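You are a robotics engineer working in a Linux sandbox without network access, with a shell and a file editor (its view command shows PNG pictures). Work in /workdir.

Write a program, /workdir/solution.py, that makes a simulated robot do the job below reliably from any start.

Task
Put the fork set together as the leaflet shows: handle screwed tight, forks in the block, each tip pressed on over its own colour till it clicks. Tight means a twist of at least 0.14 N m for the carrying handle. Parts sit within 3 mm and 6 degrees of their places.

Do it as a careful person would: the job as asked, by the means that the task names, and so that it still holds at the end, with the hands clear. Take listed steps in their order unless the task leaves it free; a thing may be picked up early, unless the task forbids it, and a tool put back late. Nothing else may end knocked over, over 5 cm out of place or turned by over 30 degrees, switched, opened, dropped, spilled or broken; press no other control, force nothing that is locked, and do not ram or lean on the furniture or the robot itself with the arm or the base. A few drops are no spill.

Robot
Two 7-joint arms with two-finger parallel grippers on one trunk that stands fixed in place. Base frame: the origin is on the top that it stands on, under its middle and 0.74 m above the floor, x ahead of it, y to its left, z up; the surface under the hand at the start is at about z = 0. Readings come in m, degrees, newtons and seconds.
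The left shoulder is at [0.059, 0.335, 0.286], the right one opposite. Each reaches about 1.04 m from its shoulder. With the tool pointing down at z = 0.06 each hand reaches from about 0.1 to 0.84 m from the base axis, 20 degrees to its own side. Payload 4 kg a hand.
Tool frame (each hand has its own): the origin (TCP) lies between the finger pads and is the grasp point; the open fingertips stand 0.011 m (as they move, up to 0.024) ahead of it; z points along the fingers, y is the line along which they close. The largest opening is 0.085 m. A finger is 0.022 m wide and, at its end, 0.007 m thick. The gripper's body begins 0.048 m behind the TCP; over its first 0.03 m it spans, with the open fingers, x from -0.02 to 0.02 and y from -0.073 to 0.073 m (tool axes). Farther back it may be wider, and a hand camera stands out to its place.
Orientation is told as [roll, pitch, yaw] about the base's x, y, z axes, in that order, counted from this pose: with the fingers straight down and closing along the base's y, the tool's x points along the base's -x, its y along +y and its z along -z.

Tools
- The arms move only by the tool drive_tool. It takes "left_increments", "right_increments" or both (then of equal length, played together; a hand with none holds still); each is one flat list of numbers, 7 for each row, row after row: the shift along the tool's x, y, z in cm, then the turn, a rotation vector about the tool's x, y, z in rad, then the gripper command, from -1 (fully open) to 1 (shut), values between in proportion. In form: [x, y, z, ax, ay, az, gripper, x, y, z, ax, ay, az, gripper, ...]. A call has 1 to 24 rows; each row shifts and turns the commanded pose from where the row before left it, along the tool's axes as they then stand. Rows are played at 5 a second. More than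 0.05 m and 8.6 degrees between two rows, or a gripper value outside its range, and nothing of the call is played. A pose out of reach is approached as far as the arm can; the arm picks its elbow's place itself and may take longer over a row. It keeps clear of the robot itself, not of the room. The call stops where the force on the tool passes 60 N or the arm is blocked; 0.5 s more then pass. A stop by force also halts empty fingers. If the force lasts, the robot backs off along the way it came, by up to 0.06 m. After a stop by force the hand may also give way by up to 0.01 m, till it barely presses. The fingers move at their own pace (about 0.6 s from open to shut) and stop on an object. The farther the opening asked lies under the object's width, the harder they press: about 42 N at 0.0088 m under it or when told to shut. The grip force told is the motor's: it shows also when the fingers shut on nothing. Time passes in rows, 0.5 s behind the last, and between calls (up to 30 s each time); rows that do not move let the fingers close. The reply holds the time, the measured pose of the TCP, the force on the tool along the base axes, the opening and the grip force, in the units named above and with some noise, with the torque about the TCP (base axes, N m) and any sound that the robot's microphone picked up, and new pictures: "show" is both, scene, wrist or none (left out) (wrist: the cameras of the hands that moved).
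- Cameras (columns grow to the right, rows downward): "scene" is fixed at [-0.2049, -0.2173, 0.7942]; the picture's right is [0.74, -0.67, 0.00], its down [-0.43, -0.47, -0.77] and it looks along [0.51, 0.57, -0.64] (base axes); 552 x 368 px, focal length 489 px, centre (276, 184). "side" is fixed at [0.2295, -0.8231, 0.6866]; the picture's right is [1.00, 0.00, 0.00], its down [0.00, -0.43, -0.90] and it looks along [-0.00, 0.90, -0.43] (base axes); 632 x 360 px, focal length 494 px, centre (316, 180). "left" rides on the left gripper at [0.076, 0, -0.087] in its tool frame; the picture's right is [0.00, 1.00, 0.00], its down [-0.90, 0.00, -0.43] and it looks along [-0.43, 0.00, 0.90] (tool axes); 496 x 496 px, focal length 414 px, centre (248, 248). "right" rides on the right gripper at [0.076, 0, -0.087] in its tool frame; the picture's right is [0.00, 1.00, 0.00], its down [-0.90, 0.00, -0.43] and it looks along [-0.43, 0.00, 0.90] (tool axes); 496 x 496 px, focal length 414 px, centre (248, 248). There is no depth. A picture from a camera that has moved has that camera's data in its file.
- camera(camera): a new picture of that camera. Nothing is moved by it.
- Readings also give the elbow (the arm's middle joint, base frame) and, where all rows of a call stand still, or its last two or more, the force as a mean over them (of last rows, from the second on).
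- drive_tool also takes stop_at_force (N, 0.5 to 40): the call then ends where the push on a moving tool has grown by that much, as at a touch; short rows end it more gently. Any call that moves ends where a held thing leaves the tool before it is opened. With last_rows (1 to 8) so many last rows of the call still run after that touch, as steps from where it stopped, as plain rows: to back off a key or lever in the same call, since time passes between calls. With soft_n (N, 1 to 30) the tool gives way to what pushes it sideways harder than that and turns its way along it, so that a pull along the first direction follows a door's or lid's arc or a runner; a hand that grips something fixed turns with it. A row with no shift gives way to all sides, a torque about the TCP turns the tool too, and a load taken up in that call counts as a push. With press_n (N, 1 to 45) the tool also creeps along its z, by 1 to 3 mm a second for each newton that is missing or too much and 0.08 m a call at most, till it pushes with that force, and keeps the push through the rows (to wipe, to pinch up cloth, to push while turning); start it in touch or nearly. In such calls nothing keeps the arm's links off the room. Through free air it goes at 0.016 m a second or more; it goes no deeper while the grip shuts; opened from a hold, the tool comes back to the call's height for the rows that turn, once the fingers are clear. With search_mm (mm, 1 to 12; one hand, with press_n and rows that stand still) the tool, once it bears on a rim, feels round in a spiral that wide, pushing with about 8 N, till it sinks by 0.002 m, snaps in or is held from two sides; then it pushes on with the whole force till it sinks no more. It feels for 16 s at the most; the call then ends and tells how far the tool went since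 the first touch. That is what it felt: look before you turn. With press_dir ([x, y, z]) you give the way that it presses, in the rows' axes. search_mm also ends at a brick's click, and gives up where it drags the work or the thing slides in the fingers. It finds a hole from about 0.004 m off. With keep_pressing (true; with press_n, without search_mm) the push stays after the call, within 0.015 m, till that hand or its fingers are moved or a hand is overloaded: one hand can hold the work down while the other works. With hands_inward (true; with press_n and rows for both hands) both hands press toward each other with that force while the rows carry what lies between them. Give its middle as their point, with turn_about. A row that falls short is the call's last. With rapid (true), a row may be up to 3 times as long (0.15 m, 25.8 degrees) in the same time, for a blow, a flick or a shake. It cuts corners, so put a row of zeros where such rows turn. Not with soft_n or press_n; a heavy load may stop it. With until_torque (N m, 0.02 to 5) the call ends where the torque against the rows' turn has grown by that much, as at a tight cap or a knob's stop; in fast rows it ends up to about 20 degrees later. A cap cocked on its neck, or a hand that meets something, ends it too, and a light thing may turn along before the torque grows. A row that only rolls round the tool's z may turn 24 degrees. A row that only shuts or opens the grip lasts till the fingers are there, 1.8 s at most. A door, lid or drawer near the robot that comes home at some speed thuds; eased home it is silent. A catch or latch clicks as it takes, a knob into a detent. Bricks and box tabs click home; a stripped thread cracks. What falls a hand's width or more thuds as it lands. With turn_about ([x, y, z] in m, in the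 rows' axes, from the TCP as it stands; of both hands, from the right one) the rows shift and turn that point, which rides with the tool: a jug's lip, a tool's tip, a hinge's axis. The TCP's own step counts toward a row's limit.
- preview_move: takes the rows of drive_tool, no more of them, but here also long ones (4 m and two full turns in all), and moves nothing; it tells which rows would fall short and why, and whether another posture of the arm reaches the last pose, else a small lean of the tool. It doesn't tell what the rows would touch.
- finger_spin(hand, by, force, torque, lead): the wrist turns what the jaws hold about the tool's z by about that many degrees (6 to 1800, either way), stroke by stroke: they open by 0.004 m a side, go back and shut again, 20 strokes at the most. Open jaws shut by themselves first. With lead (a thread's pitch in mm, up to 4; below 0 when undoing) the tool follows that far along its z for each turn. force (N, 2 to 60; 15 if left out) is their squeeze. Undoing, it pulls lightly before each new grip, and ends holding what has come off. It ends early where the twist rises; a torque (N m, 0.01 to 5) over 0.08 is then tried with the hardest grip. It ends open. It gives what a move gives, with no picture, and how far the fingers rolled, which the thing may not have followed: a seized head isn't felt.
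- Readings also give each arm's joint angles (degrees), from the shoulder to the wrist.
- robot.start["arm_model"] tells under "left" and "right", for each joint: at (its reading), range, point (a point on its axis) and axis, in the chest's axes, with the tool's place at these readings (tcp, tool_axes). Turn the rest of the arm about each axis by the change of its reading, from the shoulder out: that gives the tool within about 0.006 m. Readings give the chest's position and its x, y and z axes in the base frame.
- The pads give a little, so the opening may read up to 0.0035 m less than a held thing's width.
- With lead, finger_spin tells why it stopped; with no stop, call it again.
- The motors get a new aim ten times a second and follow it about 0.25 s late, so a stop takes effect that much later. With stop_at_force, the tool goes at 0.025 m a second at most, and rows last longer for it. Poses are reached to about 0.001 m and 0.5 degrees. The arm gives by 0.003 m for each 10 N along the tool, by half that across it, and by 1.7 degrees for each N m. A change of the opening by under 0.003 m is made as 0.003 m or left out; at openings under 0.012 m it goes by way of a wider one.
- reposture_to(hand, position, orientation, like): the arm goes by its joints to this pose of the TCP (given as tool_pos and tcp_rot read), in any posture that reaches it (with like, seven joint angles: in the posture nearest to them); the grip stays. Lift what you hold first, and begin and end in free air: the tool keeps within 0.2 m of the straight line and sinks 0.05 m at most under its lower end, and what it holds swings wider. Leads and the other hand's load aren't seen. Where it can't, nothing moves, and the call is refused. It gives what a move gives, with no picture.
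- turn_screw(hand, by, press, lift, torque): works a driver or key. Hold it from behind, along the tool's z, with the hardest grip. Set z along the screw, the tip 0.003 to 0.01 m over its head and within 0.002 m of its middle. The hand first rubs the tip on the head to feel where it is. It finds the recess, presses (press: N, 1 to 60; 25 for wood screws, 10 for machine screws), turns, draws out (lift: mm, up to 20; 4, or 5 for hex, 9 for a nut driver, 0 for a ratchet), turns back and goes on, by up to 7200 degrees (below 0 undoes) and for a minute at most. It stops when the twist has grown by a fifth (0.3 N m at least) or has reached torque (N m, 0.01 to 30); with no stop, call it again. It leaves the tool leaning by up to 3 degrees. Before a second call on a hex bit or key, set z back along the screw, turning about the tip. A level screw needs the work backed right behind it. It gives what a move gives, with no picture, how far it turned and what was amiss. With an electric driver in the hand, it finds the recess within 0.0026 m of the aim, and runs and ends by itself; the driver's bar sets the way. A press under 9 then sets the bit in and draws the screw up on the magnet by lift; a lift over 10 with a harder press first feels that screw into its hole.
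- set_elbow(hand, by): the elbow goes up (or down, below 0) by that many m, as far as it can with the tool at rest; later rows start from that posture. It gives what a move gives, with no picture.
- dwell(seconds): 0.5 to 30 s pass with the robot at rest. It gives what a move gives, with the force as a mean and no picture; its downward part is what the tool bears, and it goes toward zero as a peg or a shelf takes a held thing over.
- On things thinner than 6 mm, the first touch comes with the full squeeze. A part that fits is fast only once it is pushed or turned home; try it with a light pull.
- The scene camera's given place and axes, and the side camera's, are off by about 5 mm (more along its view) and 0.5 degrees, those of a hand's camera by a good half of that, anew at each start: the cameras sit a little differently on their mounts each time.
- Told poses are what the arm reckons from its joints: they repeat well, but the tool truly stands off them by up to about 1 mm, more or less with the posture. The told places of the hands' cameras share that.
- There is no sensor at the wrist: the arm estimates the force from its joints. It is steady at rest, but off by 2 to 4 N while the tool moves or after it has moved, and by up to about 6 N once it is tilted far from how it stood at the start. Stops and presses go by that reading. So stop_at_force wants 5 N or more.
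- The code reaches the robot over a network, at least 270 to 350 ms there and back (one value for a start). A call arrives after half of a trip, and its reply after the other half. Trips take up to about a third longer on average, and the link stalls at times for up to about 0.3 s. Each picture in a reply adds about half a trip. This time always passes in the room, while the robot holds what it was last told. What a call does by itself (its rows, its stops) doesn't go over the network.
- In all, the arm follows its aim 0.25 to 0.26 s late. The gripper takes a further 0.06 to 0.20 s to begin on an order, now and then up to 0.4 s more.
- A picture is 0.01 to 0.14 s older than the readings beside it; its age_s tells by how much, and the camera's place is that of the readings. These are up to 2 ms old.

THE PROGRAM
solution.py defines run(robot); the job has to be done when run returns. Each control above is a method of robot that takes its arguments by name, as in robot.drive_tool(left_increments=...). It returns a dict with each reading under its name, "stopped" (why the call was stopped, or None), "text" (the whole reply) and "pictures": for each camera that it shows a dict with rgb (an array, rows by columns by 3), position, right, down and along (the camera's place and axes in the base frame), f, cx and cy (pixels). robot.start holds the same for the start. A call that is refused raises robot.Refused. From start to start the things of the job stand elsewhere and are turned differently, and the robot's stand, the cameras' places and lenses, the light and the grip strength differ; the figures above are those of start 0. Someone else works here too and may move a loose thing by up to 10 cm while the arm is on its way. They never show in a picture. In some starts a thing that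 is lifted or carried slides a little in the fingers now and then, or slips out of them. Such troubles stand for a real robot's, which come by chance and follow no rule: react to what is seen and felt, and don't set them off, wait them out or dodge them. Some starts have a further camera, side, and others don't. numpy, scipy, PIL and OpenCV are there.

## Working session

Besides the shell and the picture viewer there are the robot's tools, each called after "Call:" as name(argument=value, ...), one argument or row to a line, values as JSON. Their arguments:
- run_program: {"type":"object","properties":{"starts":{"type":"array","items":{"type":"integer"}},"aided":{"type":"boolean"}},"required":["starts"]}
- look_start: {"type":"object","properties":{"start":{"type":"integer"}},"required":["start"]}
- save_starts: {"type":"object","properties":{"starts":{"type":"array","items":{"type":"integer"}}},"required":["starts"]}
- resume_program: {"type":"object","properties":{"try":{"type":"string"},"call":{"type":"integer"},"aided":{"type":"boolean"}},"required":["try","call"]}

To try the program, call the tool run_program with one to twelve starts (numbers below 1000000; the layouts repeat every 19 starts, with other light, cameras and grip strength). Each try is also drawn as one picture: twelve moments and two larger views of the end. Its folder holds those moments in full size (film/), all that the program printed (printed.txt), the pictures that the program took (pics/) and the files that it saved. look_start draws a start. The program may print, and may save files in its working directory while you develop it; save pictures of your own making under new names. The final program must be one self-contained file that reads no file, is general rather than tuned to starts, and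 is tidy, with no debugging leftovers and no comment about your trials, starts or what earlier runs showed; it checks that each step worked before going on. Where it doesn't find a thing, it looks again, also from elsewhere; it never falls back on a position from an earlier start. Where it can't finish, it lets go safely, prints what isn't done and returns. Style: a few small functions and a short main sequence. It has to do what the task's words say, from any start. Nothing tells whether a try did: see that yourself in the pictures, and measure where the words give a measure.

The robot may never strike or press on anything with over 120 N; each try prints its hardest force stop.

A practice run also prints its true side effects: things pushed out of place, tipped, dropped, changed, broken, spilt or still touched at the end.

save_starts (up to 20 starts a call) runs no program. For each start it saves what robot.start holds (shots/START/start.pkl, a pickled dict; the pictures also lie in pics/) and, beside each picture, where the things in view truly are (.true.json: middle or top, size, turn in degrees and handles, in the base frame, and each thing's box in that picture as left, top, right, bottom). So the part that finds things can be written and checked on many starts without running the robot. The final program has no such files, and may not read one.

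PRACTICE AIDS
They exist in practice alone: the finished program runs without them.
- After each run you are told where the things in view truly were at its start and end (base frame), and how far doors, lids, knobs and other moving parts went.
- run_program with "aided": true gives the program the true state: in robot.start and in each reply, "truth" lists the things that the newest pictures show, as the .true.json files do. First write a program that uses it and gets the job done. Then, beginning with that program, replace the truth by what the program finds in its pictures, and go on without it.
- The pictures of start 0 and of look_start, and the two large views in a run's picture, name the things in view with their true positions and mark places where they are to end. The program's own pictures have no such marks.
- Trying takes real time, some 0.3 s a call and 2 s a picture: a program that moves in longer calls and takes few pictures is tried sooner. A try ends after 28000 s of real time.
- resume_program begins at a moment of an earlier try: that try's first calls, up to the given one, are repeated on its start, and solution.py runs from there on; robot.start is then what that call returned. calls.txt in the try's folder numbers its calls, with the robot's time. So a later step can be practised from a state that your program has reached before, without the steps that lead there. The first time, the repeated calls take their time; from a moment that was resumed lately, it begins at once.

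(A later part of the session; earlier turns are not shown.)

View /workdir/view/a.jpg

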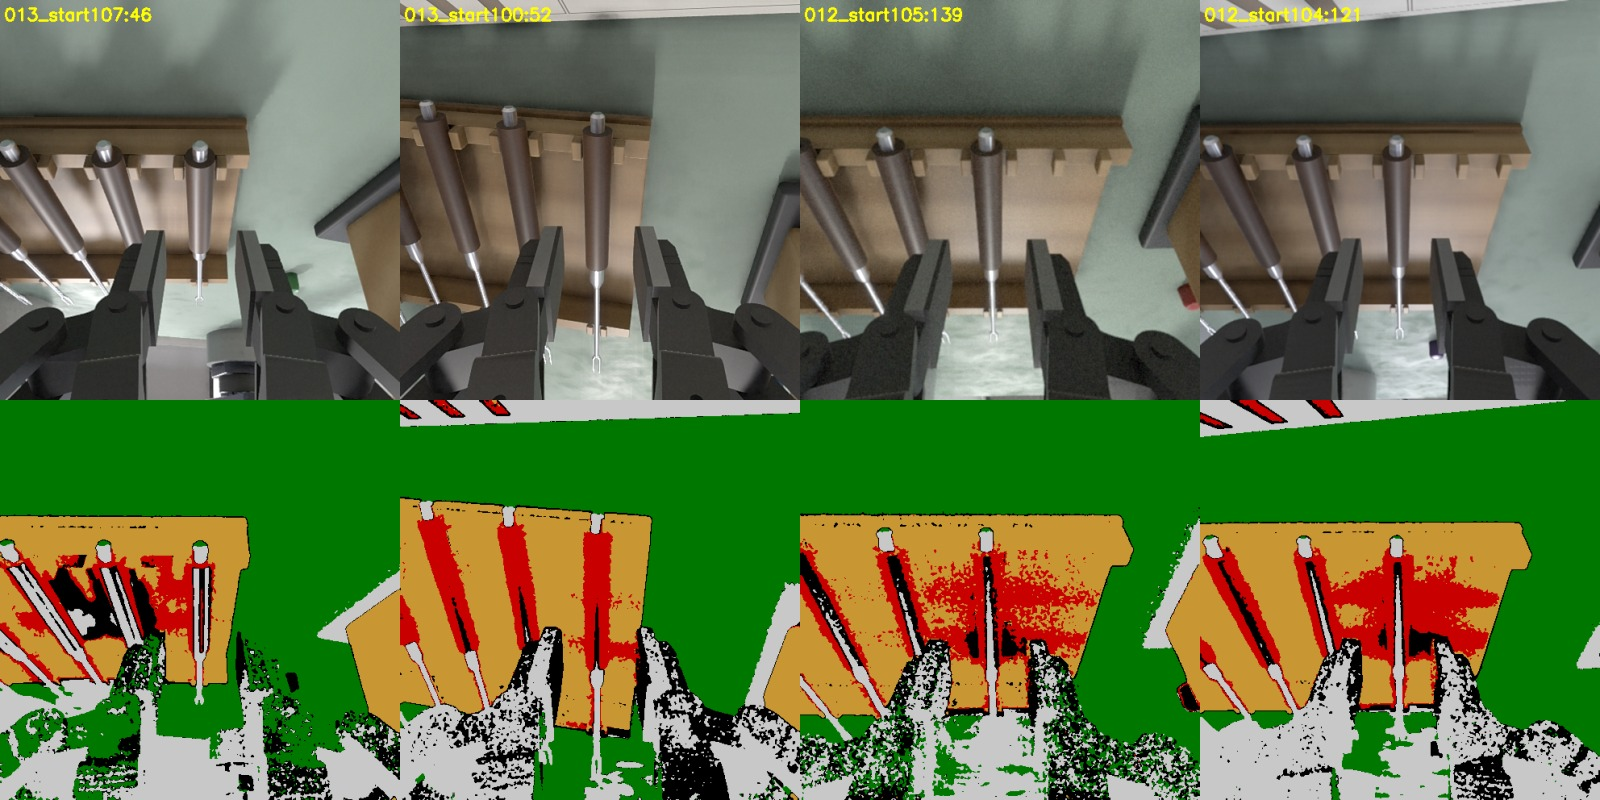

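```bash
cd /workdir && wc -l src/*.py dev/*.py && cat src/a_geo.py src/b_see.py
```

```text
    88 src/a_geo.py
   315 src/b_see.py
   307 src/c_arm.py
    86 src/d_cell.py
   240 src/e_job.py
    49 dev/base0.py
     8 dev/calls.py
    42 dev/data.py
    26 dev/e1.py
    23 dev/e2.py
    27 dev/e3.py
    26 dev/e4.py
    23 dev/e5.py
    21 dev/e6.py
    32 dev/fake.py
    75 dev/hook.py
    39 dev/kin0.py
    11 dev/layouts.py
    51 dev/m1.py
    13 dev/m2.py
    19 dev/m3.py
    24 dev/m4.py
    25 dev/m5.py
    11 dev/masks.py
    11 dev/mont.py
    18 dev/odd.py
    39 dev/plan_test.py
  1036 dev/sol.py
  1022 dev/sol_old.py
    10 dev/summ.py
    18 dev/summ2.py
    16 dev/t1.py
    14 dev/t_find.py
    23 dev/t_hover.py
    21 dev/why.py
     9 dev/x0.py
  3818 total
"""Puts the fondue fork set together: the handle, then the forks, then the tips.

Poses are 4 x 4 matrices in the base frame; lengths are in metres and angles in degrees.
A part's z axis points up once the part is in its place.
"""
from dataclasses import dataclass, replace
from functools import cache
from itertools import groupby, islice, product

import cv2
import numpy as np
from numpy.linalg import inv, norm
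from scipy import ndimage
from scipy.optimize import least_squares
from scipy.sparse.csgraph import dijkstra
from scipy.spatial.transform import Rotation

X, Y, Z = range(3)


class Trouble(Exception):
    """A step did not work out."""


# ---------------------------------------------------------------- geometry

def shift(x=0.0, y=0.0, z=0.0):
    offset = np.stack(np.broadcast_arrays(x, y, z), -1)
    pose = np.tile(np.eye(4), offset.shape[:-1] + (1, 1))
    pose[..., :3, 3] = offset
    return pose


def turn(axis, angle):
    angle, i, j = np.radians(angle), (axis + 1) % 3, (axis + 2) % 3
    pose = np.tile(np.eye(4), np.shape(angle) + (1, 1))
    pose[..., i, i] = pose[..., j, j] = np.cos(angle)
    pose[..., j, i], pose[..., i, j] = np.sin(angle), -np.sin(angle)
    return pose


def nudge(step):
    """The pose that a shift and a rotation vector stand for."""
    pose = np.eye(4)
    pose[:3, 3], pose[:3, :3] = step[:3], cv2.Rodrigues(step[3:])[0]
    return pose


def step_between(a, b):
    """The shift and rotation vector, in a's axes, that lead from pose a to pose b."""
    change = inv(a) @ b
    return np.r_[change[:3, 3], cv2.Rodrigues(change[:3, :3])[0].ravel()]


def line(a, b, pace=0.04):
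    """Poses on the straight way from a to b, a row apart."""
    step = step_between(a, b)
    count = int(max(norm(step[:3]) / pace, norm(step[3:]) / 0.145)) + 1
    return [a @ nudge(step * (k + 1) / count) for k in range(count)]


def carry(pose, points):
    return np.asarray(points) @ pose[..., :3, :3].swapaxes(-1, -2) + pose[..., None, :3, 3]


def combinations(*values):
    return np.array(list(product(*values)), float).T


def lattice(low, high, spacing):
    """Points on the surface of a box."""
    points = combinations(*(np.linspace(a, b, int(abs(b - a) / spacing) + 2) for a, b in zip(low, high))).T
    return points[((points == low) | (points == high)).any(1)]


def distance(points, pose, low, high, radius):
    """From points to a solid: a box, widened all round its z axis by a radius."""
    local = carry(inv(pose), points)
    out = np.maximum(np.maximum(low - local, local - high), 0)
    sideways = np.maximum(np.sqrt(out[..., X] ** 2 + out[..., Y] ** 2) - radius, 0)
    return np.sqrt(sideways ** 2 + out[..., Z] ** 2)


def rod(pose, radius, bottom, top):
    return pose, (0, 0, bottom), (0, 0, top), radius


DOWN = turn(Y, 180)


# ---------------------------------------------------------------- the things of the job

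class Piece:
    """A round piece of one colour, given by rings (height, radius) in millimetres."""

    def __init__(self, colour, *rings):
        heights, radii = np.array(rings).T / 1000
        self.colour, self.radius, self.bottom, self.top = colour, radii.max(), heights.min(), heights.max()
        self.hull = carry(turn(Z, range(0, 360, 15)), shift(radii, 0, heights)[:, :3, 3]).reshape(-1, 3)
        self.axis = np.outer(np.linspace(self.bottom, self.top, 9), (0, 0, 1))


@dataclass(eq=False)
class Part:
    name: str
    pieces: list        # the one that is gripped comes first
    grips: tuple        # heights on its axis, leans of the tool from it and depths in the jaws, the best first
    lead: float         # how far it sinks into its place
    pose: np.ndarray    # as a kind: as it is laid out, at the origin

    @property
    def width(self):
        return 2 * self.pieces[0].radius

    @property
    def middle(self):
        return carry(self.pose, self.pieces[0].axis).mean(0)

    def at(self, pose):
        return replace(self, pose=pose)

    def solids(self):
        return [rod(self.pose, piece.radius, piece.bottom, piece.top) for piece in self.pieces]

    def spheres(self):
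        return np.vstack([np.insert(carry(self.pose, piece.axis), 3, piece.radius, axis=1) for piece in self.pieces])


HANDLE = Part("handle", [Piece("metal", (15, 5), (86, 5)), Piece("wood", (86, 8), (90, 16), (106, 16), (110, 11)),
                         Piece("metal", (0, 16), (4, 16), (15, 7))],
              ((0.05,), (80, 70, 90, 100), (0.013, 0.016, 0.019)), 0.008, shift(-0.05, 0, 0.016) @ turn(Y, 90))
FORK = Part("fork", [Piece("walnut", (0, 6.8), (85, 6.8)), Piece("steel", (-22, 2.5), (-14, 4), (0, 4)),
                     Piece("steel", (85, 3.2), (93, 3.2)), Piece("steel", (-128, 1.8), (-22, 1.8))],
            ((0.05, 0.035, 0.02), (70, 60, 80, 90, 100), (0.01, 0.014, 0.019)), 0.128,
            shift(-0.0425, 0, 0.03) @ turn(Y, 90))
TIPS = {colour: Part(colour + " tip", [Piece(colour, (0, 8.5), (14, 8.5), (18, 7))],
                     ((0.009, 0.012), range(0, 91, 15), (0.018, 0.021)), 0.007, shift())
        for colour in ("red", "yellow", "green", "blue", "white", "purple")}

# The block's frame lies at the foot of its stud, with y along the row of holes.
BLOCK_HEIGHT = 0.15
HOLES = np.array([0.131, 0.093, 0.055, -0.055, -0.093, -0.131])
DOTS = shift(-0.023, HOLES)[:, :3, 3]
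BLOCK = [((-0.034, -0.15, -0.15), (0.022, 0.15, 0)), ((-0.058, -0.16, -0.15), (0.046, 0.16, -0.138))]
LEAFLET_WIDTH, LEAFLET_LENGTH, LEAFLET_LEAN = 0.42, 0.306, 30


# ---------------------------------------------------------------- pictures

# Ranges of hue and of saturation, in logarithms of red and blue over green.
COLOURS = {"red": (-20, 15, 0.35, 9), "yellow": (-100, -70, 0.5, 9), "green": (-165, -120, 0.35, 9),
           "blue": (110, 170, 0.22, 9), "purple": (40, 90, 0.2, 9), "table": (-175, -112, 0.085, 0.33),
           "wood": (-75, -15, 0.17, 0.8), "walnut": (-46, -10, 0.15, 0.7)}
TABLE_TINT = np.array([-0.135, -0.088])


class View:
    """A picture from a hand's camera, sorted into colours."""

    def __init__(self, picture, arm):
        self.arm, self.tool, self.focal = arm, arm.pose, picture["f"]
        self.centre = np.array([picture["cx"], picture["cy"]]) - 0.5
        smooth = cv2.GaussianBlur(picture["rgb"].astype(np.float32), (0, 0), 1.0) + 2
        self.light, tint = smooth[..., 1], np.log(smooth[..., ::2] / smooth[..., 1:2])
        in_sight = self.beside_fingers(arm.reading("finger_gap"))
        red, blue = np.moveaxis(tint - self.colour_cast(tint, ~in_sight), -1, 0)
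        hue, strength = np.degrees(np.arctan2(blue, red)), np.hypot(red, blue)
        self.masks = {name: (a < hue) & (hue < b) & (c <= strength) & (strength < d)
                      for name, (a, b, c, d) in COLOURS.items()}
        self.masks.update(open=in_sight, white=(strength < 0.09) & (self.light > 40),
                          steel=np.hypot(red, blue - 0.04) < 0.11, metal=in_sight & ~self.masks["table"])
        self.shades = np.sqrt(smooth[..., 1:2]) * np.dstack([np.full_like(red, 0.8), red, blue]).astype(np.float32)
        self.depths = {}

    @property
    def pose(self):
        return self.tool @ self.arm.mount

    def colour_cast(self, tint, fingers):
        """The camera's tint of a neutral grey: roughly from the fingers, then finely from the table."""
        rough = np.median(tint[fingers & (self.light >= np.median(self.light[fingers]))], axis=0)
        table = (np.abs(tint - rough - TABLE_TINT) < (0.07, 0.1)).all(2)
        if table.mean() > 0.2:
            self.arm.casts.append(np.median(tint[table], axis=0) - TABLE_TINT)
        return np.median(self.arm.casts or [rough], axis=0)

    def beside_fingers(self, gap):
        mask = np.ones(self.light.shape, np.uint8)
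        for (low, high, *_), side in product(finger_boxes(gap), (1, -1)):
            corners = self.project(carry(self.tool, lattice(low, high, 1) * (1, side, 1)))
            cv2.fillConvexPoly(mask, cv2.convexHull(np.clip(corners, -9999, 9999).astype(np.int32)), 0)
        return mask > 0

    def project(self, points):
        local = carry(inv(self.pose), points)
        return local[..., :2] / np.maximum(local[..., 2:], 1e-3) * self.focal + self.centre

    def cast(self, pixels, height):
        """Where the rays through pixels meet a level plane."""
        rays = np.insert((pixels - self.centre) / self.focal, 2, 1, axis=-1) @ self.pose[:3, :3].T
        return self.pose[:3, 3] + rays * (height - self.pose[Z, 3]) / np.minimum(rays[..., 2:], -0.05)

    def scale(self, points):
        """Pixels to the metre at some points."""
        return self.focal / np.maximum(carry(inv(self.pose), points)[..., Z], 1e-3)

    def shows(self, colour, points):
        column, row = np.moveaxis(np.clip(self.project(points) + 1.5, 0, len(self.light) + 1).astype(int), -1, 0)
        return np.pad(self.masks[colour], 1)[row, column]

    def faces(self, part):
        return self.shows("open", part.middle[None])[0]

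    def depth(self, colour):
        """How many pixels deep each pixel lies in a colour; below zero outside it."""
        if colour not in self.depths:
            mask = self.masks[colour].astype(np.uint8)
            inner, outer = (cv2.distanceTransform(m, cv2.DIST_L2, 5).clip(0.5, 500) for m in (mask, 1 - mask))
            self.depths[colour] = cv2.GaussianBlur(inner - outer, (0, 0), 0.7)
        return self.depths[colour]

    def rim(self, points, count=60):
        """Evenly spaced points round the outline of a convex body."""
        hull = cv2.convexHull(self.project(points).astype(np.float32), returnPoints=False).ravel()
        loop = points[np.r_[hull, hull[0]]]
        run = np.r_[0, np.cumsum(norm(np.diff(self.project(loop), axis=0), axis=1))]
        return np.stack([np.interp(np.linspace(0, run[-1], count, False), run, side) for side in loop.T], 1)

    def edges(self, colour, rim, reach):
        """For each point of a rim: the best edge of a colour within reach, its normal, and whether it is clear."""
        pixels = self.project(rim)
        normals = (np.roll(pixels, -1, 0) - np.roll(pixels, 1, 0))[:, ::-1] * (1, -1)
        normals /= norm(normals, axis=1, keepdims=True) + 1e-9
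        probes = pixels[:, None] + normals[:, None] * np.arange(-reach - 3, reach + 3.1, 0.5)[:, None]
        shades, inside = (cv2.remap(image, probes.astype(np.float32), None, cv2.INTER_LINEAR, None, cv2.BORDER_REPLICATE)
                          for image in (self.shades, self.masks[colour].astype(np.float32)))
        leaving = (inside[:, :-12] + inside[:, 3:-9] - inside[:, 9:-3] - inside[:, 12:]).clip(0) / 2
        contrast = norm(shades[:, 7:-5] - shades[:, 5:-7], axis=2)
        best = np.arange(len(rim)), (contrast * (leaving + 0.1)).argmax(1)
        return probes[:, 6:][best], normals, leaving[best] > 0.2

    def blobs(self, colour, ground, height, sizes):
        """The middles (pixels) of roundish patches of a colour and a size that lie on a ground."""
        _, labels, boxes, middles = cv2.connectedComponentsWithStats((self.depth(colour) > 0).astype(np.uint8))
        widths = 2 * np.sqrt(boxes[:, 4] / np.pi)
        size = widths / self.scale(self.cast(middles, height))
        for label in np.flatnonzero((sizes[0] < size) & (size < sizes[1])):
            ring = self.cast(middles[label] + turn(Z, range(0, 360, 15))[:, :2, X] * (0.65 * widths[label] + 2), height)
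            if (self.depth(colour)[labels == label].max() > 0.3 * widths[label] and self.shows("open", ring).all()
                    and self.shows(ground, ring).mean() > 0.45):
                yield middles[label]


LEVEL, FREE = (0.004, 0.004, 0, 0, 0, 0.05), (0.005, 0.005, 0.01, 0.1, 0.1, 0.1)


def fit(views, part, slack, reaches=(14, 7, 4, 4)):
    """Moves a part onto its outline in the pictures, by about the slack along and about the base's axes."""
    for reach in reaches:
        pivot, rows = shift(*part.middle), []
        trials = pivot @ np.array([nudge(step) for step in np.diag(slack) / 100]) @ inv(pivot)
        for piece, view in product(part.pieces[:3], views):
            rim = view.rim(carry(part.pose, piece.hull), 80 if piece is part.pieces[0] else 30)
            edges, normals, clear = view.edges(piece.colour, rim, reach)
            moves = np.sum(([edges, *view.project(carry(trials, rim))] - view.project(rim)) * normals, axis=2)
            rows.append(np.vstack([clear, moves])[:, view.shows("open", rim)])
        clear, misses, *slopes = np.hstack(rows)
        slopes, left = 100 * np.array(slopes), misses
        for scale in np.geomspace(reach, reach / 6, 6):
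            weighted = slopes * (clear + 0.3) / (1 + (left / scale) ** 2)
            step = np.linalg.solve(weighted @ slopes.T + 3 * np.eye(6), weighted @ misses)
            left = misses - step @ slopes
        part = part.at(pivot @ nudge(step * slack) @ inv(pivot) @ part.pose)
    return part


def likeness(view, part):
    """How well the colours on and beside a part agree with a picture (up to 1), for one pose or many."""
    shares = []
    for piece in part.pieces:
        axis = carry(part.pose, piece.axis[1:-1])
        side = np.cross(part.pose[..., None, :3, Z], axis - view.pose[:3, 3])
        side *= (piece.radius + 0.004) / norm(side, axis=-1, keepdims=True)
        alone = view.shows(piece.colour, axis) * (1 - view.shows(piece.colour, np.stack([axis + side, axis - side])).mean(0))
        shares.append(np.where(view.shows("open", axis), alone, 0.3).mean(-1))
    return (np.mean(shares, axis=0) + np.min(shares[:2], axis=0)) / 2


def support(views, part):
    """A part's likeness to the better half of the pictures that face it."""
    scores = sorted(likeness(view, part) for view in views if view.faces(part))
    return np.mean(scores[(len(scores) - 1) // 2:] or [0])


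def spot_long(view, part):
    """The parts of this long kind that lie in a picture."""
    depth, found = view.depth(part.pieces[0].colour), []
    ridge = np.argwhere((depth > 1) & (depth > ndimage.maximum_filter(depth, 5) - 0.7))
    seeds = view.cast(ridge[:, ::-1], part.middle[Z])
    seeds = seeds[np.abs(2 * depth[tuple(ridge.T)] / view.scale(seeds) / part.width - 0.9) < 0.55]
    seeds = seeds[np.unique(np.round(seeds / 0.004), axis=0, return_index=True)[1]]
    poses = (shift(*seeds.T[:2])[:, None] @ turn(Z, range(0, 360, 3)) @ part.pose).reshape(-1, 4, 4)
    for piece in part.pieces[1::-1]:
        poses = poses[view.shows(piece.colour, carry(poses, piece.axis[3:7:3])).any(1)]
    scores = likeness(view, part.at(poses))
    while len(scores) and scores.max() > 0.6:
        found.append(part.at(poses[scores.argmax()]))
        scores[distance(carry(poses, [(0, 0, 0.02), (0, 0, 0.07)]), *found[-1].solids()[0]).max(1) < 0.012] = 0
    return found


def spot(view, part):
    if len(part.pieces) > 1:
        return spot_long(view, part)
    blobs = view.blobs(part.pieces[0].colour, "table", 0.009, (0.012, 0.028))
    return [part.at(shift(*view.cast(middle, 0.009)[:2])) for middle in blobs]


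def find(views, kind):
    """The loose parts of one kind in some pictures, the surest first."""
    parts = [fit([other for other in views if other is view or other.faces(part)], part, LEVEL, (7, 4, 4))
             for view in views for part in spot(view, kind)]
    found = []
    for part in sorted(parts, key=lambda part: -support(views, part)):
        if support(views, part) > 0.55 and all(distance([part.middle], *other.solids()[0]) > 0.005 for other in found):
            found.append(part)
    return found


def see_dots(views):
    """Each sighting of a coloured dot on the block's top: its picture, colour and pixel."""
    return [(view, colour, middle) for view, colour in product(views, TIPS)
            for middle in view.blobs(colour, "wood", BLOCK_HEIGHT, (0.0125, 0.019))]


def find_block(views):
    """The block's rough pose and the colours of its dots from left to right, or None."""
    dots, places = see_dots(views), {}
    for colour in TIPS:
        seen = np.array([view.cast(pixel, BLOCK_HEIGHT) for view, name, pixel in dots if name == colour])
        if not len(seen):
            return None
        places[colour] = seen[norm(seen[:, None] - seen, axis=2).sum(1).argmin()]
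    colours = sorted(places, key=lambda colour: -places[colour][Y])
    places = np.array([places[colour] for colour in colours])
    x, y, _ = HOLES @ places
    pose = shift(*places.mean(0)) @ turn(Z, np.degrees(np.arctan2(-x, y))) @ shift(-DOTS[0, X])
    return (pose, colours) if np.abs(carry(pose, DOTS) - places).max() < 0.012 else None


def calibrate(views, block, colours):
    """The block's pose and the camera's mount that together explain the dots in one hand's pictures."""
    dots = see_dots(views)
    tools, pixels = np.array([dot[0].tool for dot in dots]), np.array([dot[2] for dot in dots])
    points = np.array([[DOTS[colours.index(dot[1])]] for dot in dots])
    slack = np.array([0.02, 0.02, 0.001, 0, 0, 0.1, 0.002, 0.002, 0.004, 0.005, 0.005, 0.005])

    def poses(step):
        return block @ nudge((step * slack)[:6]), MOUNT @ nudge((step * slack)[6:])

    def misses(step):
        pose, mount = poses(step)
        local = carry(inv(tools @ mount) @ pose, points)[:, 0]
        return np.r_[(local[:, :2] / local[:, 2:] * views[0].focal + views[0].centre - pixels).ravel(), 0.5 * step]

    result = least_squares(misses, np.zeros(12), loss="soft_l1")
    result = least_squares(misses, result.x, loss="cauchy")
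    if len(dots) < 12 or np.median(np.abs(result.fun)) > 1:
        raise Trouble("the block's dots are not seen well")
    return poses(result.x)


class Floor:
    """A map of where bare table has been seen."""
    GRAIN, CORNER = 0.003, np.array([-0.1, -0.9])

    def __init__(self):
        self.points = np.insert(np.stack(np.indices((400, 700)), -1) * self.GRAIN + self.CORNER, 2, 0, axis=-1)
        self.bare = np.zeros(self.points.shape[:2], bool)

    def add(self, view):
        self.bare |= ndimage.binary_opening(view.shows("table", self.points) & view.shows("open", self.points),
                                            np.ones((4, 4)))

    def is_bare(self, points):
        cells = np.moveaxis((points[..., :2] - self.CORNER) / self.GRAIN, -1, 0)
        return ndimage.map_coordinates(self.bare, cells, order=0)

    def leaflets(self):
        """The poses of the middles of the leaflets' front edges, from their footprints."""
        rows, columns = (np.indices((161, 161)) - 80) * self.GRAIN
        yaws, scores, found = np.arange(-15, 16), [], []
        for cos, sin in turn(Z, yaws)[:, :2, X]:
            x, y = rows * cos + columns * sin, np.abs(columns * cos - rows * sin)
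            outside = np.where(x < 0.15, np.maximum(-x, y - LEAFLET_WIDTH / 2), 1)
            kernel = np.where(outside < 0, -1.0, outside < 0.01)
            scores.append(cv2.filter2D(self.bare.astype(np.float32), -1, kernel) / np.sum(kernel > 0))
        scores = np.array(scores) * (self.points[..., X] < self.points[self.bare][:, X].max() - 0.1)
        while scores.max() > 0.35:
            yaw, row, column = np.unravel_index(scores.argmax(), scores.shape)
            found.append(shift(*self.points[row, column]) @ turn(Z, yaws[yaw]))
            scores[..., max(column - 150, 0):column + 150] = 0
        return found
```

```bash
cd /workdir && cat src/c_arm.py src/d_cell.py
```

```text
# ---------------------------------------------------------------- the arms

LOWEST = np.array([-165, -115, -165, 18, -165, 15, -163])   # joint angles kept to
HIGHEST = np.array([165, 115, 165, 139, 165, 111, 163])
MOUNT = shift(0.076, 0, -0.087) @ turn(Y, -25.5) @ turn(Z, 90)   # a hand's camera in its tool frame
MAST = [rod(shift(), 0.05, 0, 0.12), (shift(), (-0.12, -0.02, 0), (0.07, 0.02, 0.05), 0),
        rod(shift(z=0.1) @ turn(Y, -22), 0.05, 0, 0.55), (shift(), (-0.3, -0.3, 0.6), (-0.06, 0.1, 0.9), 0)]
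WIDE, SPARE = 0.085, 0.014   # the jaws' widest opening; by how much they open round a part
HAND = [((-0.056, -0.025, -0.12), (0.04, 0.025, -0.082), 0.02, 0.005),
        ((0.05, -0.014, -0.115), (0.098, 0.014, -0.082), 0.017, 0.005),
        ((0.0, -0.04, -0.166), (0.075, 0.04, -0.14), 0.03, 0.012)]


def finger_boxes(gap):
    """Boxes round one finger (tool frame), each with the spacing and radius of spheres to cover it."""
    y, z = gap / 2, -0.0135 * (gap / WIDE) ** 2
    return [((-0.011, y, z - 0.013), (0.011, y + 0.007, z + 0.024), 0.013, 0.0015),
            ((-0.008, y + 0.013, z - 0.013), (0.008, y + 0.0135, z + 0.018), 0.017, 0.0015),
            ((-0.02, y, z - 0.035), (0.02, y + 0.03, z - 0.016), 0.02, 0.004),
            ((-0.02, 0, -0.08), (0.02, 0.064 + y / 5, -0.045), 0.018, 0.004)]


def hand_spheres(gap):
    """Spheres (x, y, z, radius) that cover a hand with a margin."""
    finger, body = (np.vstack([np.insert(lattice(*box[:3]), 3, box[3], axis=1) for box in boxes])
                    for boxes in (finger_boxes(gap), HAND))
    return np.vstack([finger, finger * (1, -1, 1, 1), body])


class Arm:
    """One arm: its readings, its kinematics and its plain moves."""

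    def __init__(self, cell, name):
        self.cell, self.name, self.mount, self.parked = cell, name, MOUNT, False
        model = cell.state["arm_model"][name]
        joints = np.array([*model["point"][1::2], model["tcp"]])
        links = np.diff(joints, axis=0)
        self.shoulder, self.lengths = joints[0] + cell.state["chest position"], norm(links, axis=1)
        self.signs = np.ones(7)
        self.signs[::2] = np.sign(np.sum(model["axis"][::2] * np.vstack([(0, 0, 1), links]), axis=1))
        self.opening, self.may_reposture, self.casts, self.block = WIDE, True, [], None

    def reading(self, name):
        return np.array(self.cell.state[f"{self.name}_{name}"])

    @property
    def pose(self):
        roll, pitch, yaw = self.reading("tcp_rot")
        return shift(*self.reading("tool_pos")) @ turn(Z, yaw) @ turn(Y, pitch) @ turn(X, roll) @ DOWN

    @property
    def angles(self):
        return self.trace(self.reading("joint angles") * self.signs, [self.pose])[0]

    def frames(self, angles):
        """The frames of the seven joints; the last one is the tool's."""
        frame, frames = shift(*self.shoulder), []
        for k in range(7):
            frame = frame @ turn(Y if k % 2 else Z, angles[..., k] + 180 * (k == 6))
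            frames.append(frame)
            if k % 2:
                frame = frame @ shift(z=self.lengths[k // 2])
        return np.array(frames)

    def solids(self):
        frames = self.frames(self.angles)
        limbs = [rod(frame, 0.07, -0.06, length) for frame, length in zip(frames[1::2], self.lengths)]
        return [*limbs, (frames[6], (-0.056, -0.075, -0.17), (0.1, 0.075, 0.025), 0)]

    def solve(self, pose):
        """The joint angles for tool poses, with the elbow on top."""
        upper, fore, hand = self.lengths
        x, y, z = np.moveaxis(pose[..., :3, 3] - hand * pose[..., :3, Z] - self.shoulder, -1, 0)
        span = np.sqrt(x * x + y * y + z * z)
        elbow = np.arccos(np.clip((span ** 2 - upper ** 2 - fore ** 2) / (2 * upper * fore), -1, 1))
        lean = np.arccos(z / span) - np.arctan2(fore * np.sin(elbow), upper + fore * np.cos(elbow))
        swing = np.arctan2(y, x)
        wrist = turn(Y, -np.degrees(lean + elbow)) @ turn(Z, -np.degrees(swing)) @ pose
        return np.degrees(np.stack([swing, lean, 0 * x, elbow, np.arctan2(wrist[..., Y, Z], wrist[..., X, Z]),
                                    np.arccos(np.clip(wrist[..., Z, Z], -1, 1)),
                                    np.arctan2(-wrist[..., Z, Y], wrist[..., Z, X])], -1))

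    def trace(self, angles, poses):
        """The joint angles that the arm takes as it follows poses with the least joint motion."""
        way = []
        for pose in poses:
            for _ in range(2):
                frames = self.frames(angles)
                local = inv(frames[-1]) @ frames
                axes = local[range(7), :3, [Z, Y, Z, Y, Z, Y, Z]]
                slopes = np.hstack([np.cross(local[:, :3, 3], axes), axes])
                pull = np.linalg.solve(slopes.T @ slopes + 1e-5 * np.eye(6), step_between(frames[-1], pose))
                angles = angles + np.degrees(slopes @ pull)
            way.append(angles)
        return np.array(way)

    def play(self, steps, **options):
        """Plays steps as rows; tells whether they ran to their end."""
        grip = 1 - 2 * self.opening / WIDE
        for first in range(0, len(steps), 24):
            rows = [float(v) for step in steps[first:first + 24] for v in (*step[:3] * 100, *step[3:], grip)]
            if self.cell.call("drive_tool", **{f"{self.name}_increments": rows}, **options)["stopped"]:
                return False
        return True

    def follow(self, poses, pace=0.045, **options):
        way = [self.pose]
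        for pose in [*poses, poses[-1]]:
            way += line(way[-1], pose, pace)
        return self.play([step_between(a, b) for a, b in zip(way, way[1:])], **options)

    def reposture(self, angles):
        pose = self.frames(angles)[-1]
        turned = Rotation.from_matrix((pose @ turn(Y, 180.01))[:3, :3]).as_euler("xyz", degrees=True)
        try:
            return not self.cell.call("reposture_to", hand=self.name, position=pose[:3, 3].tolist(),
                                      orientation=turned.tolist(), like=(angles * self.signs).tolist())["stopped"]
        except self.cell.robot.Refused:
            self.may_reposture = False
            return False

    def run(self, legs):
        """Goes along a route of tool poses and joint angles; tells whether it arrived."""
        for by_joints, group in groupby(legs, lambda leg: leg.ndim == 1):
            if not (all(map(self.reposture, group)) if by_joints else self.follow(list(group))):
                return False
        self.may_reposture = True
        return self.is_at(legs[-1], 0.01)

    def is_at(self, pose, within):
        return norm(step_between(self.pose, pose) * (1, 1, 1, 0.15, 0.15, 0.15)) < within

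    def go(self, pose):
        """Goes straight to a nearby pose and settles on it."""
        for _ in range(3):
            if self.is_at(pose, 0.0012):
                return
            if not self.follow([pose], 0.02):
                raise Trouble(self.cell.state["stopped"])

    def feel(self, pose, force=7):
        """Goes slowly toward a pose till it meets something; gives the distance left."""
        self.follow([pose], 0.01, stop_at_force=force)
        return norm(step_between(self.pose, pose)[:3])

    def jaws(self, opening):
        self.opening = opening
        self.play([np.zeros(6)])

    def holds(self, part):
        return self.opening == 0 and abs(self.reading("finger_gap") - part.width) < 0.003


# ---------------------------------------------------------------- ways through the room

ROOMY = 0.01   # the margin kept on the way through the air
RANDOM = np.random.default_rng(0)


class Planner:
    """Finds free ways for an arm among the solids known now."""

    def __init__(self, arm, solids, held):
        self.arm, self.solids, self.start = arm, solids, arm.angles
        self.hand = hand_spheres(held.width + SPARE if held else arm.opening)
        self.load = held.spheres() if held else np.zeros((0, 4))
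        self.lowest, self.highest = np.minimum(LOWEST, self.start - 2), np.maximum(HIGHEST, self.start + 2)

    def room(self, angles, loaded=True):
        """For each set of joint angles, the free distance round each of the arm's spheres."""
        frames, (upper, fore, hand) = self.arm.frames(angles), self.arm.lengths
        groups = [(frames[1], [(0, 0, upper * k, 0.078 if k == 1 else 0.062) for k in (0.45, 0.65, 0.85, 1)]),
                  (frames[3], [(0, 0, fore * k, 0.07 if k == 1 else 0.06) for k in (0.2, 0.4, 0.6, 0.8, 1)]),
                  (frames[5], [(0, 0, hand * k, 0.053) for k in (0.12, 0.24, 0.36, 0.48)]),
                  (frames[5], [(0, 0, hand * 0.62, 0.044), (0, 0, hand * 0.78, 0.024)])]
        limbs = np.hstack([carry(frame, np.array(spheres)[:, :3]) for frame, spheres in groups])
        spheres = np.vstack([self.hand, self.load]) if loaded else self.hand
        points = carry(frames[6], spheres[:, :3])
        limb_room = np.array([distance(limbs, *solid) for solid in self.solids])
        hand_room = distance(points, *rod(frames[1], 0.075, 0, upper))
        extent = norm(spheres[:, :3] - (0, 0, -0.22 * hand), axis=1).max() + 0.03
        for solid, near in zip(self.solids, limb_room[..., -1] < extent):
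            if near.any():
                hand_room[near] = np.minimum(hand_room[near], distance(points[near], *solid))
        radii = np.vstack([*(spheres for _, spheres in groups), spheres])[:, 3]
        return np.hstack([limb_room.min(0), hand_room]) - radii

    def margin(self, poses, loaded=True):
        """The free distance at each tool pose; below zero where it can't be taken."""
        angles, margin = self.arm.solve(poses), np.full(len(poses), -1.0)
        reached = ((angles > LOWEST) & (angles < HIGHEST)).all(1)
        if reached.any():
            margin[reached] = self.room(angles[reached], loaded).min(1)
        return margin

    def is_free(self, way, margin=0.0, loaded=True):
        """Whether a way of joint angles keeps the margin, or at least the room that it starts with."""
        if (way < self.lowest).any() or (way > self.highest).any():
            return False
        room = self.room(np.vstack([way, (way[1:] + way[:-1]) / 2]), loaded)
        return (room >= np.minimum(margin, room[0]) - 0.001).all()

    def passes(self, angles, poses, margin=0.0, loaded=True):
        """The joint angles after following poses, or None if that way isn't free."""
        if angles is None:
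            return None
        way = np.vstack([angles, self.arm.trace(angles, poses)])
        return way[-1] if self.is_free(way, margin, loaded) else None

    def way_out(self, pose, angles):
        """The nearest roomy pose that lies a straight way from the given one."""
        up, back, x, y = combinations((0, 0.03, 0.07, 0.12, 0.18), (0, 0.05, 0.12), *[(0, -0.04, 0.04)] * 2)
        poses = (shift(x, y, up) @ pose @ shift(z=-back))[np.argsort(up + back + 4 * np.hypot(x, y))]
        for batch in np.split(poses, (1, 15)):
            for out in batch[self.margin(batch) > ROOMY + 0.002][:8]:
                if self.passes(angles, line(pose, out)) is not None:
                    return out
        return pose

    def glide(self, start, end):
        """Joint angles on the straight way between two sets of them, a row apart."""
        poses = self.arm.frames(np.linspace(start, end, 9))[-1]
        rows = sum(max(norm(s[:3]) / 0.035, norm(s[3:]) / 0.125) for s in map(step_between, poses, poses[1:]))
        return np.linspace(start, end, int(max(rows, np.abs(end - start).max() / 12)) + 2)

    def paths(self, start, end):
        """Free chains of joint angles from start to end, the shortest first, over stations drawn at random."""
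        if self.is_free(self.glide(start, end), ROOMY):
            yield [end]
        stations = start + RANDOM.uniform(-0.3, 1.3, (200, 1)).clip(0, 1) * (end - start)
        stations += RANDOM.normal((0, -18, 0, -5, 0, 0, 0), (18, 14, 0, 14, 25, 15, 25), stations.shape)
        stations = stations.clip(LOWEST + 8, HIGHEST - 8)
        stations = np.vstack([start, end, stations[self.room(stations).min(1) > 2 * ROOMY][:40]])
        lengths = norm((stations[:, None] - stations) * (2, 2, 1, 1.5, 1, 1, 0.7), axis=2) ** 1.3
        lengths[0, 1] = lengths[1, 0] = np.inf
        is_free = cache(lambda a, b: self.is_free(self.glide(stations[a], stations[b]), ROOMY))
        for _ in range(40):
            onward, chain = dijkstra(lengths, indices=1, return_predecessors=True)[1], [0]
            while onward[chain[-1]] >= 0:
                chain.append(onward[chain[-1]])
            links = list(zip(chain, chain[1:]))
            if not links:
                return
            a, b = next((link for link in links if not is_free(*link)), links[RANDOM.integers(len(links))])
            if is_free(a, b):
                yield stations[chain[1:]]
            lengths[a, b] = lengths[b, a] = np.inf

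    def crossing(self, angles, path, drift):
        """Legs along a path and the angles at its end: rows while the elbow drifts little, else joint moves."""
        legs = []
        for end in path:
            way = self.glide(angles, end)
            poses = self.arm.frames(way)[-1]
            angles = self.passes(angles, poses[1:], ROOMY)
            if angles is not None and (abs(angles[2] - end[2]) < drift or not self.arm.may_reposture):
                legs += list(poses[1:])
            elif self.arm.may_reposture and self.is_free(way, ROOMY):
                legs, angles = legs + [end], end
            else:
                return legs, None
        return legs, angles

    def route(self, rise, plan):
        """The legs that lead from a rise across and down to a plan's first pose, so that the rest can follow."""
        risen = self.arm.trace(self.start, rise)[-1]
        over = self.way_out(plan[0], self.arm.solve(plan[0]))
        for path in islice(self.paths(risen, self.arm.solve(over)), 4):
            for drift in (25, 0):
                legs, angles = self.crossing(risen, path, drift)
                for k, (a, b) in enumerate(zip([over, *plan], plan)):
                    angles = self.passes(angles, line(a, b, 0.025), loaded=k == 0)
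                if angles is not None:
                    return rise + legs + line(over, plan[0], 0.025)
        return None

    def strain(self, plans):
        """How near each plan comes to the joints' ends.

        A plan is a row of poses: the arm travels to the first and goes straight on to the others.
        """
        angles = self.arm.solve(plans)
        spare = np.minimum(angles - LOWEST, HIGHEST - angles).min(1)
        return np.where(spare.min(1) > 0, np.exp(-spare / 12).sum(1), np.inf)

    def costs(self, plans):
        """How strained and cramped each plan is; endless if it can't be done."""
        strain = self.strain(plans)
        margin = np.isfinite(strain) * 0.03
        for k in reversed(range(plans.shape[1])):
            margin[margin > 0] = np.minimum(margin[margin > 0], self.margin(plans[margin > 0, k], k == 0))
        return np.where(margin > 0, strain + 0.5 * np.exp(-np.abs(margin) / 0.005), np.inf)

    def choose(self, plans, costs):
        """The cheapest plan that can be done, and the route to it."""
        costs = costs + norm(self.arm.solve(plans[:, 0]) - self.start, axis=1) / 300
        order = np.argsort(costs + self.strain(plans))
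        rise = line(self.arm.pose, self.way_out(self.arm.pose, self.start), 0.025)
        for batch in np.array_split(order, len(order) // 100 + 1):
            totals = costs[batch] + self.costs(plans[batch])
            for plan in plans[batch[np.argsort(totals)[:min(np.isfinite(totals).sum(), 5)]]]:
                legs = self.route(rise, plan)
                if legs:
                    return plan, legs
        raise Trouble(f"the {self.arm.name} arm has no free way")


# ---------------------------------------------------------------- the robot in its room

class Cell:
    """The link to the robot, and what is known of the room."""

    def __init__(self, robot):
        self.robot, self.state, self.heard = robot, robot.start, ""
        self.arms = [Arm(self, "left"), Arm(self, "right")]
        joints = [arm.frames(arm.angles)[:, :2, 3] for arm in self.arms]
        self.edges = np.max(joints, axis=(0, 1)) + (0.2, 0.1)   # walls may stand beyond these x and y
        self.fixtures = [(shift(), (-2, -2, 0), (2, 2, 0.27), 0)]   # kept out of until the table is surveyed
        self.floor, self.loose, self.fitted = Floor(), [], []
        self.block = self.colours = None

    def call(self, control, **arguments):
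        self.state = getattr(self.robot, control)(**arguments)
        self.heard += str(self.state.get("heard") or "")
        return self.state

    def other(self, arm):
        return self.arms[arm is self.arms[0]]

    def planner(self, arm, held=None, without=None, alone=False):
        solids = [(shift(), (-2, -2, -1), (2, 2, 0), 0), (shift(x=self.edges[X]), (0, -2, 0), (1, 2, 2), 0),
                  (shift(y=self.edges[Y]), (-2, 0, 0), (2, 1, 2), 0), *MAST, *self.fixtures]
        solids += [rod(shift(*a.shoulder), *size) for a in self.arms for size in ((0.047, -1, 0), (0.07, -0.06, 0.06))]
        solids += [solid for part in self.loose + self.fitted if part is not without for solid in part.solids()]
        return Planner(arm, solids if alone else solids + self.other(arm).solids(), held)

    def travel(self, arm, plans, costs=0.0, **options):
        """Takes an arm to the first pose of the best of some plans; gives that plan."""
        arm.parked = False
        for _ in range(3):
            plan, legs = self.planner(arm, **options).choose(plans, costs)
            if arm.run(legs):
                return plan
            if options.get("held") and not arm.holds(options["held"]):
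                raise Trouble(f"the {options['held'].name} slipped out of the hand")
        raise Trouble(f"the {arm.name} arm did not arrive")

    def park(self, arm):
        """Takes an arm up and out to its own side, as far as there is room."""
        if not arm.parked:
            swing, yaw = combinations(np.arange(45, -46, -15), (0, -45, 45, -90, 90))
            outward = shift(*arm.shoulder) @ turn(Z, swing * np.sign(arm.shoulder[Y]))
            poses = outward @ shift(0.31, 0, 0.11) @ turn(Z, 180 + yaw) @ DOWN
            self.travel(arm, poses[:, None], -swing / 30)
            arm.parked = True

    def snap(self, arm):
        arm.play([np.zeros(6)])
        view = View(self.robot.camera(camera=arm.name)["pictures"][arm.name], arm)
        table = view.cast(np.argwhere(view.depth("table") > 7)[::20, ::-1], 0)[:, :2]
        if len(table) > 500:
            self.edges = np.maximum(self.edges, np.percentile(table, 99, axis=0))
        if arm.block is not None:
            self.floor.add(view)
        return view

    def look(self, arm, point, span, tilt=0, unlike=()):
        """Takes a picture of a point from about so far and so much aslant, and unlike some other pictures."""
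        self.park(self.other(arm))
        side, slant, spin, far = combinations(range(0, 360, 45), (0, 15, 30, 45), range(0, 360, 30), (1, 1.3))
        cameras = shift(*point) @ turn(Z, side) @ turn(Y, 180 + slant) @ turn(Z, spin) @ shift(z=-span * far)
        tools = cameras @ turn(X, -12 + 7 * arm.opening / WIDE) @ inv(arm.mount)
        sight = np.linspace(point, cameras[:, :3, 3], 20, axis=1)[:, 2:]
        hidden = np.min([distance(sight, *solid) for solid in self.fixtures], axis=(0, 2)) < 0.01
        costs = np.abs(slant - tilt) / 30 + 3 * far + 5 * hidden
        for view in unlike:
            costs += 2 * np.exp(-norm(tools[:, :3, :3] - view.tool[:3, :3], axis=(1, 2)) ** 2)
        self.travel(arm, tools[:, None], costs)
        return self.snap(arm)

    def notice(self, views):
        """Brings the list of loose parts up to date with some pictures; gives the parts seen."""
        seen = find(views, FORK)
        for kind in (HANDLE, *TIPS.values()):
            if not any(part.name == kind.name for part in self.fitted):
                seen += find(views, kind)[:1]
        for new in seen:
            self.loose = [old for old in self.loose
                          if old.name != new.name or new.name == FORK.name and norm(old.middle - new.middle) > 0.015]
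        self.loose += seen
        return seen
```

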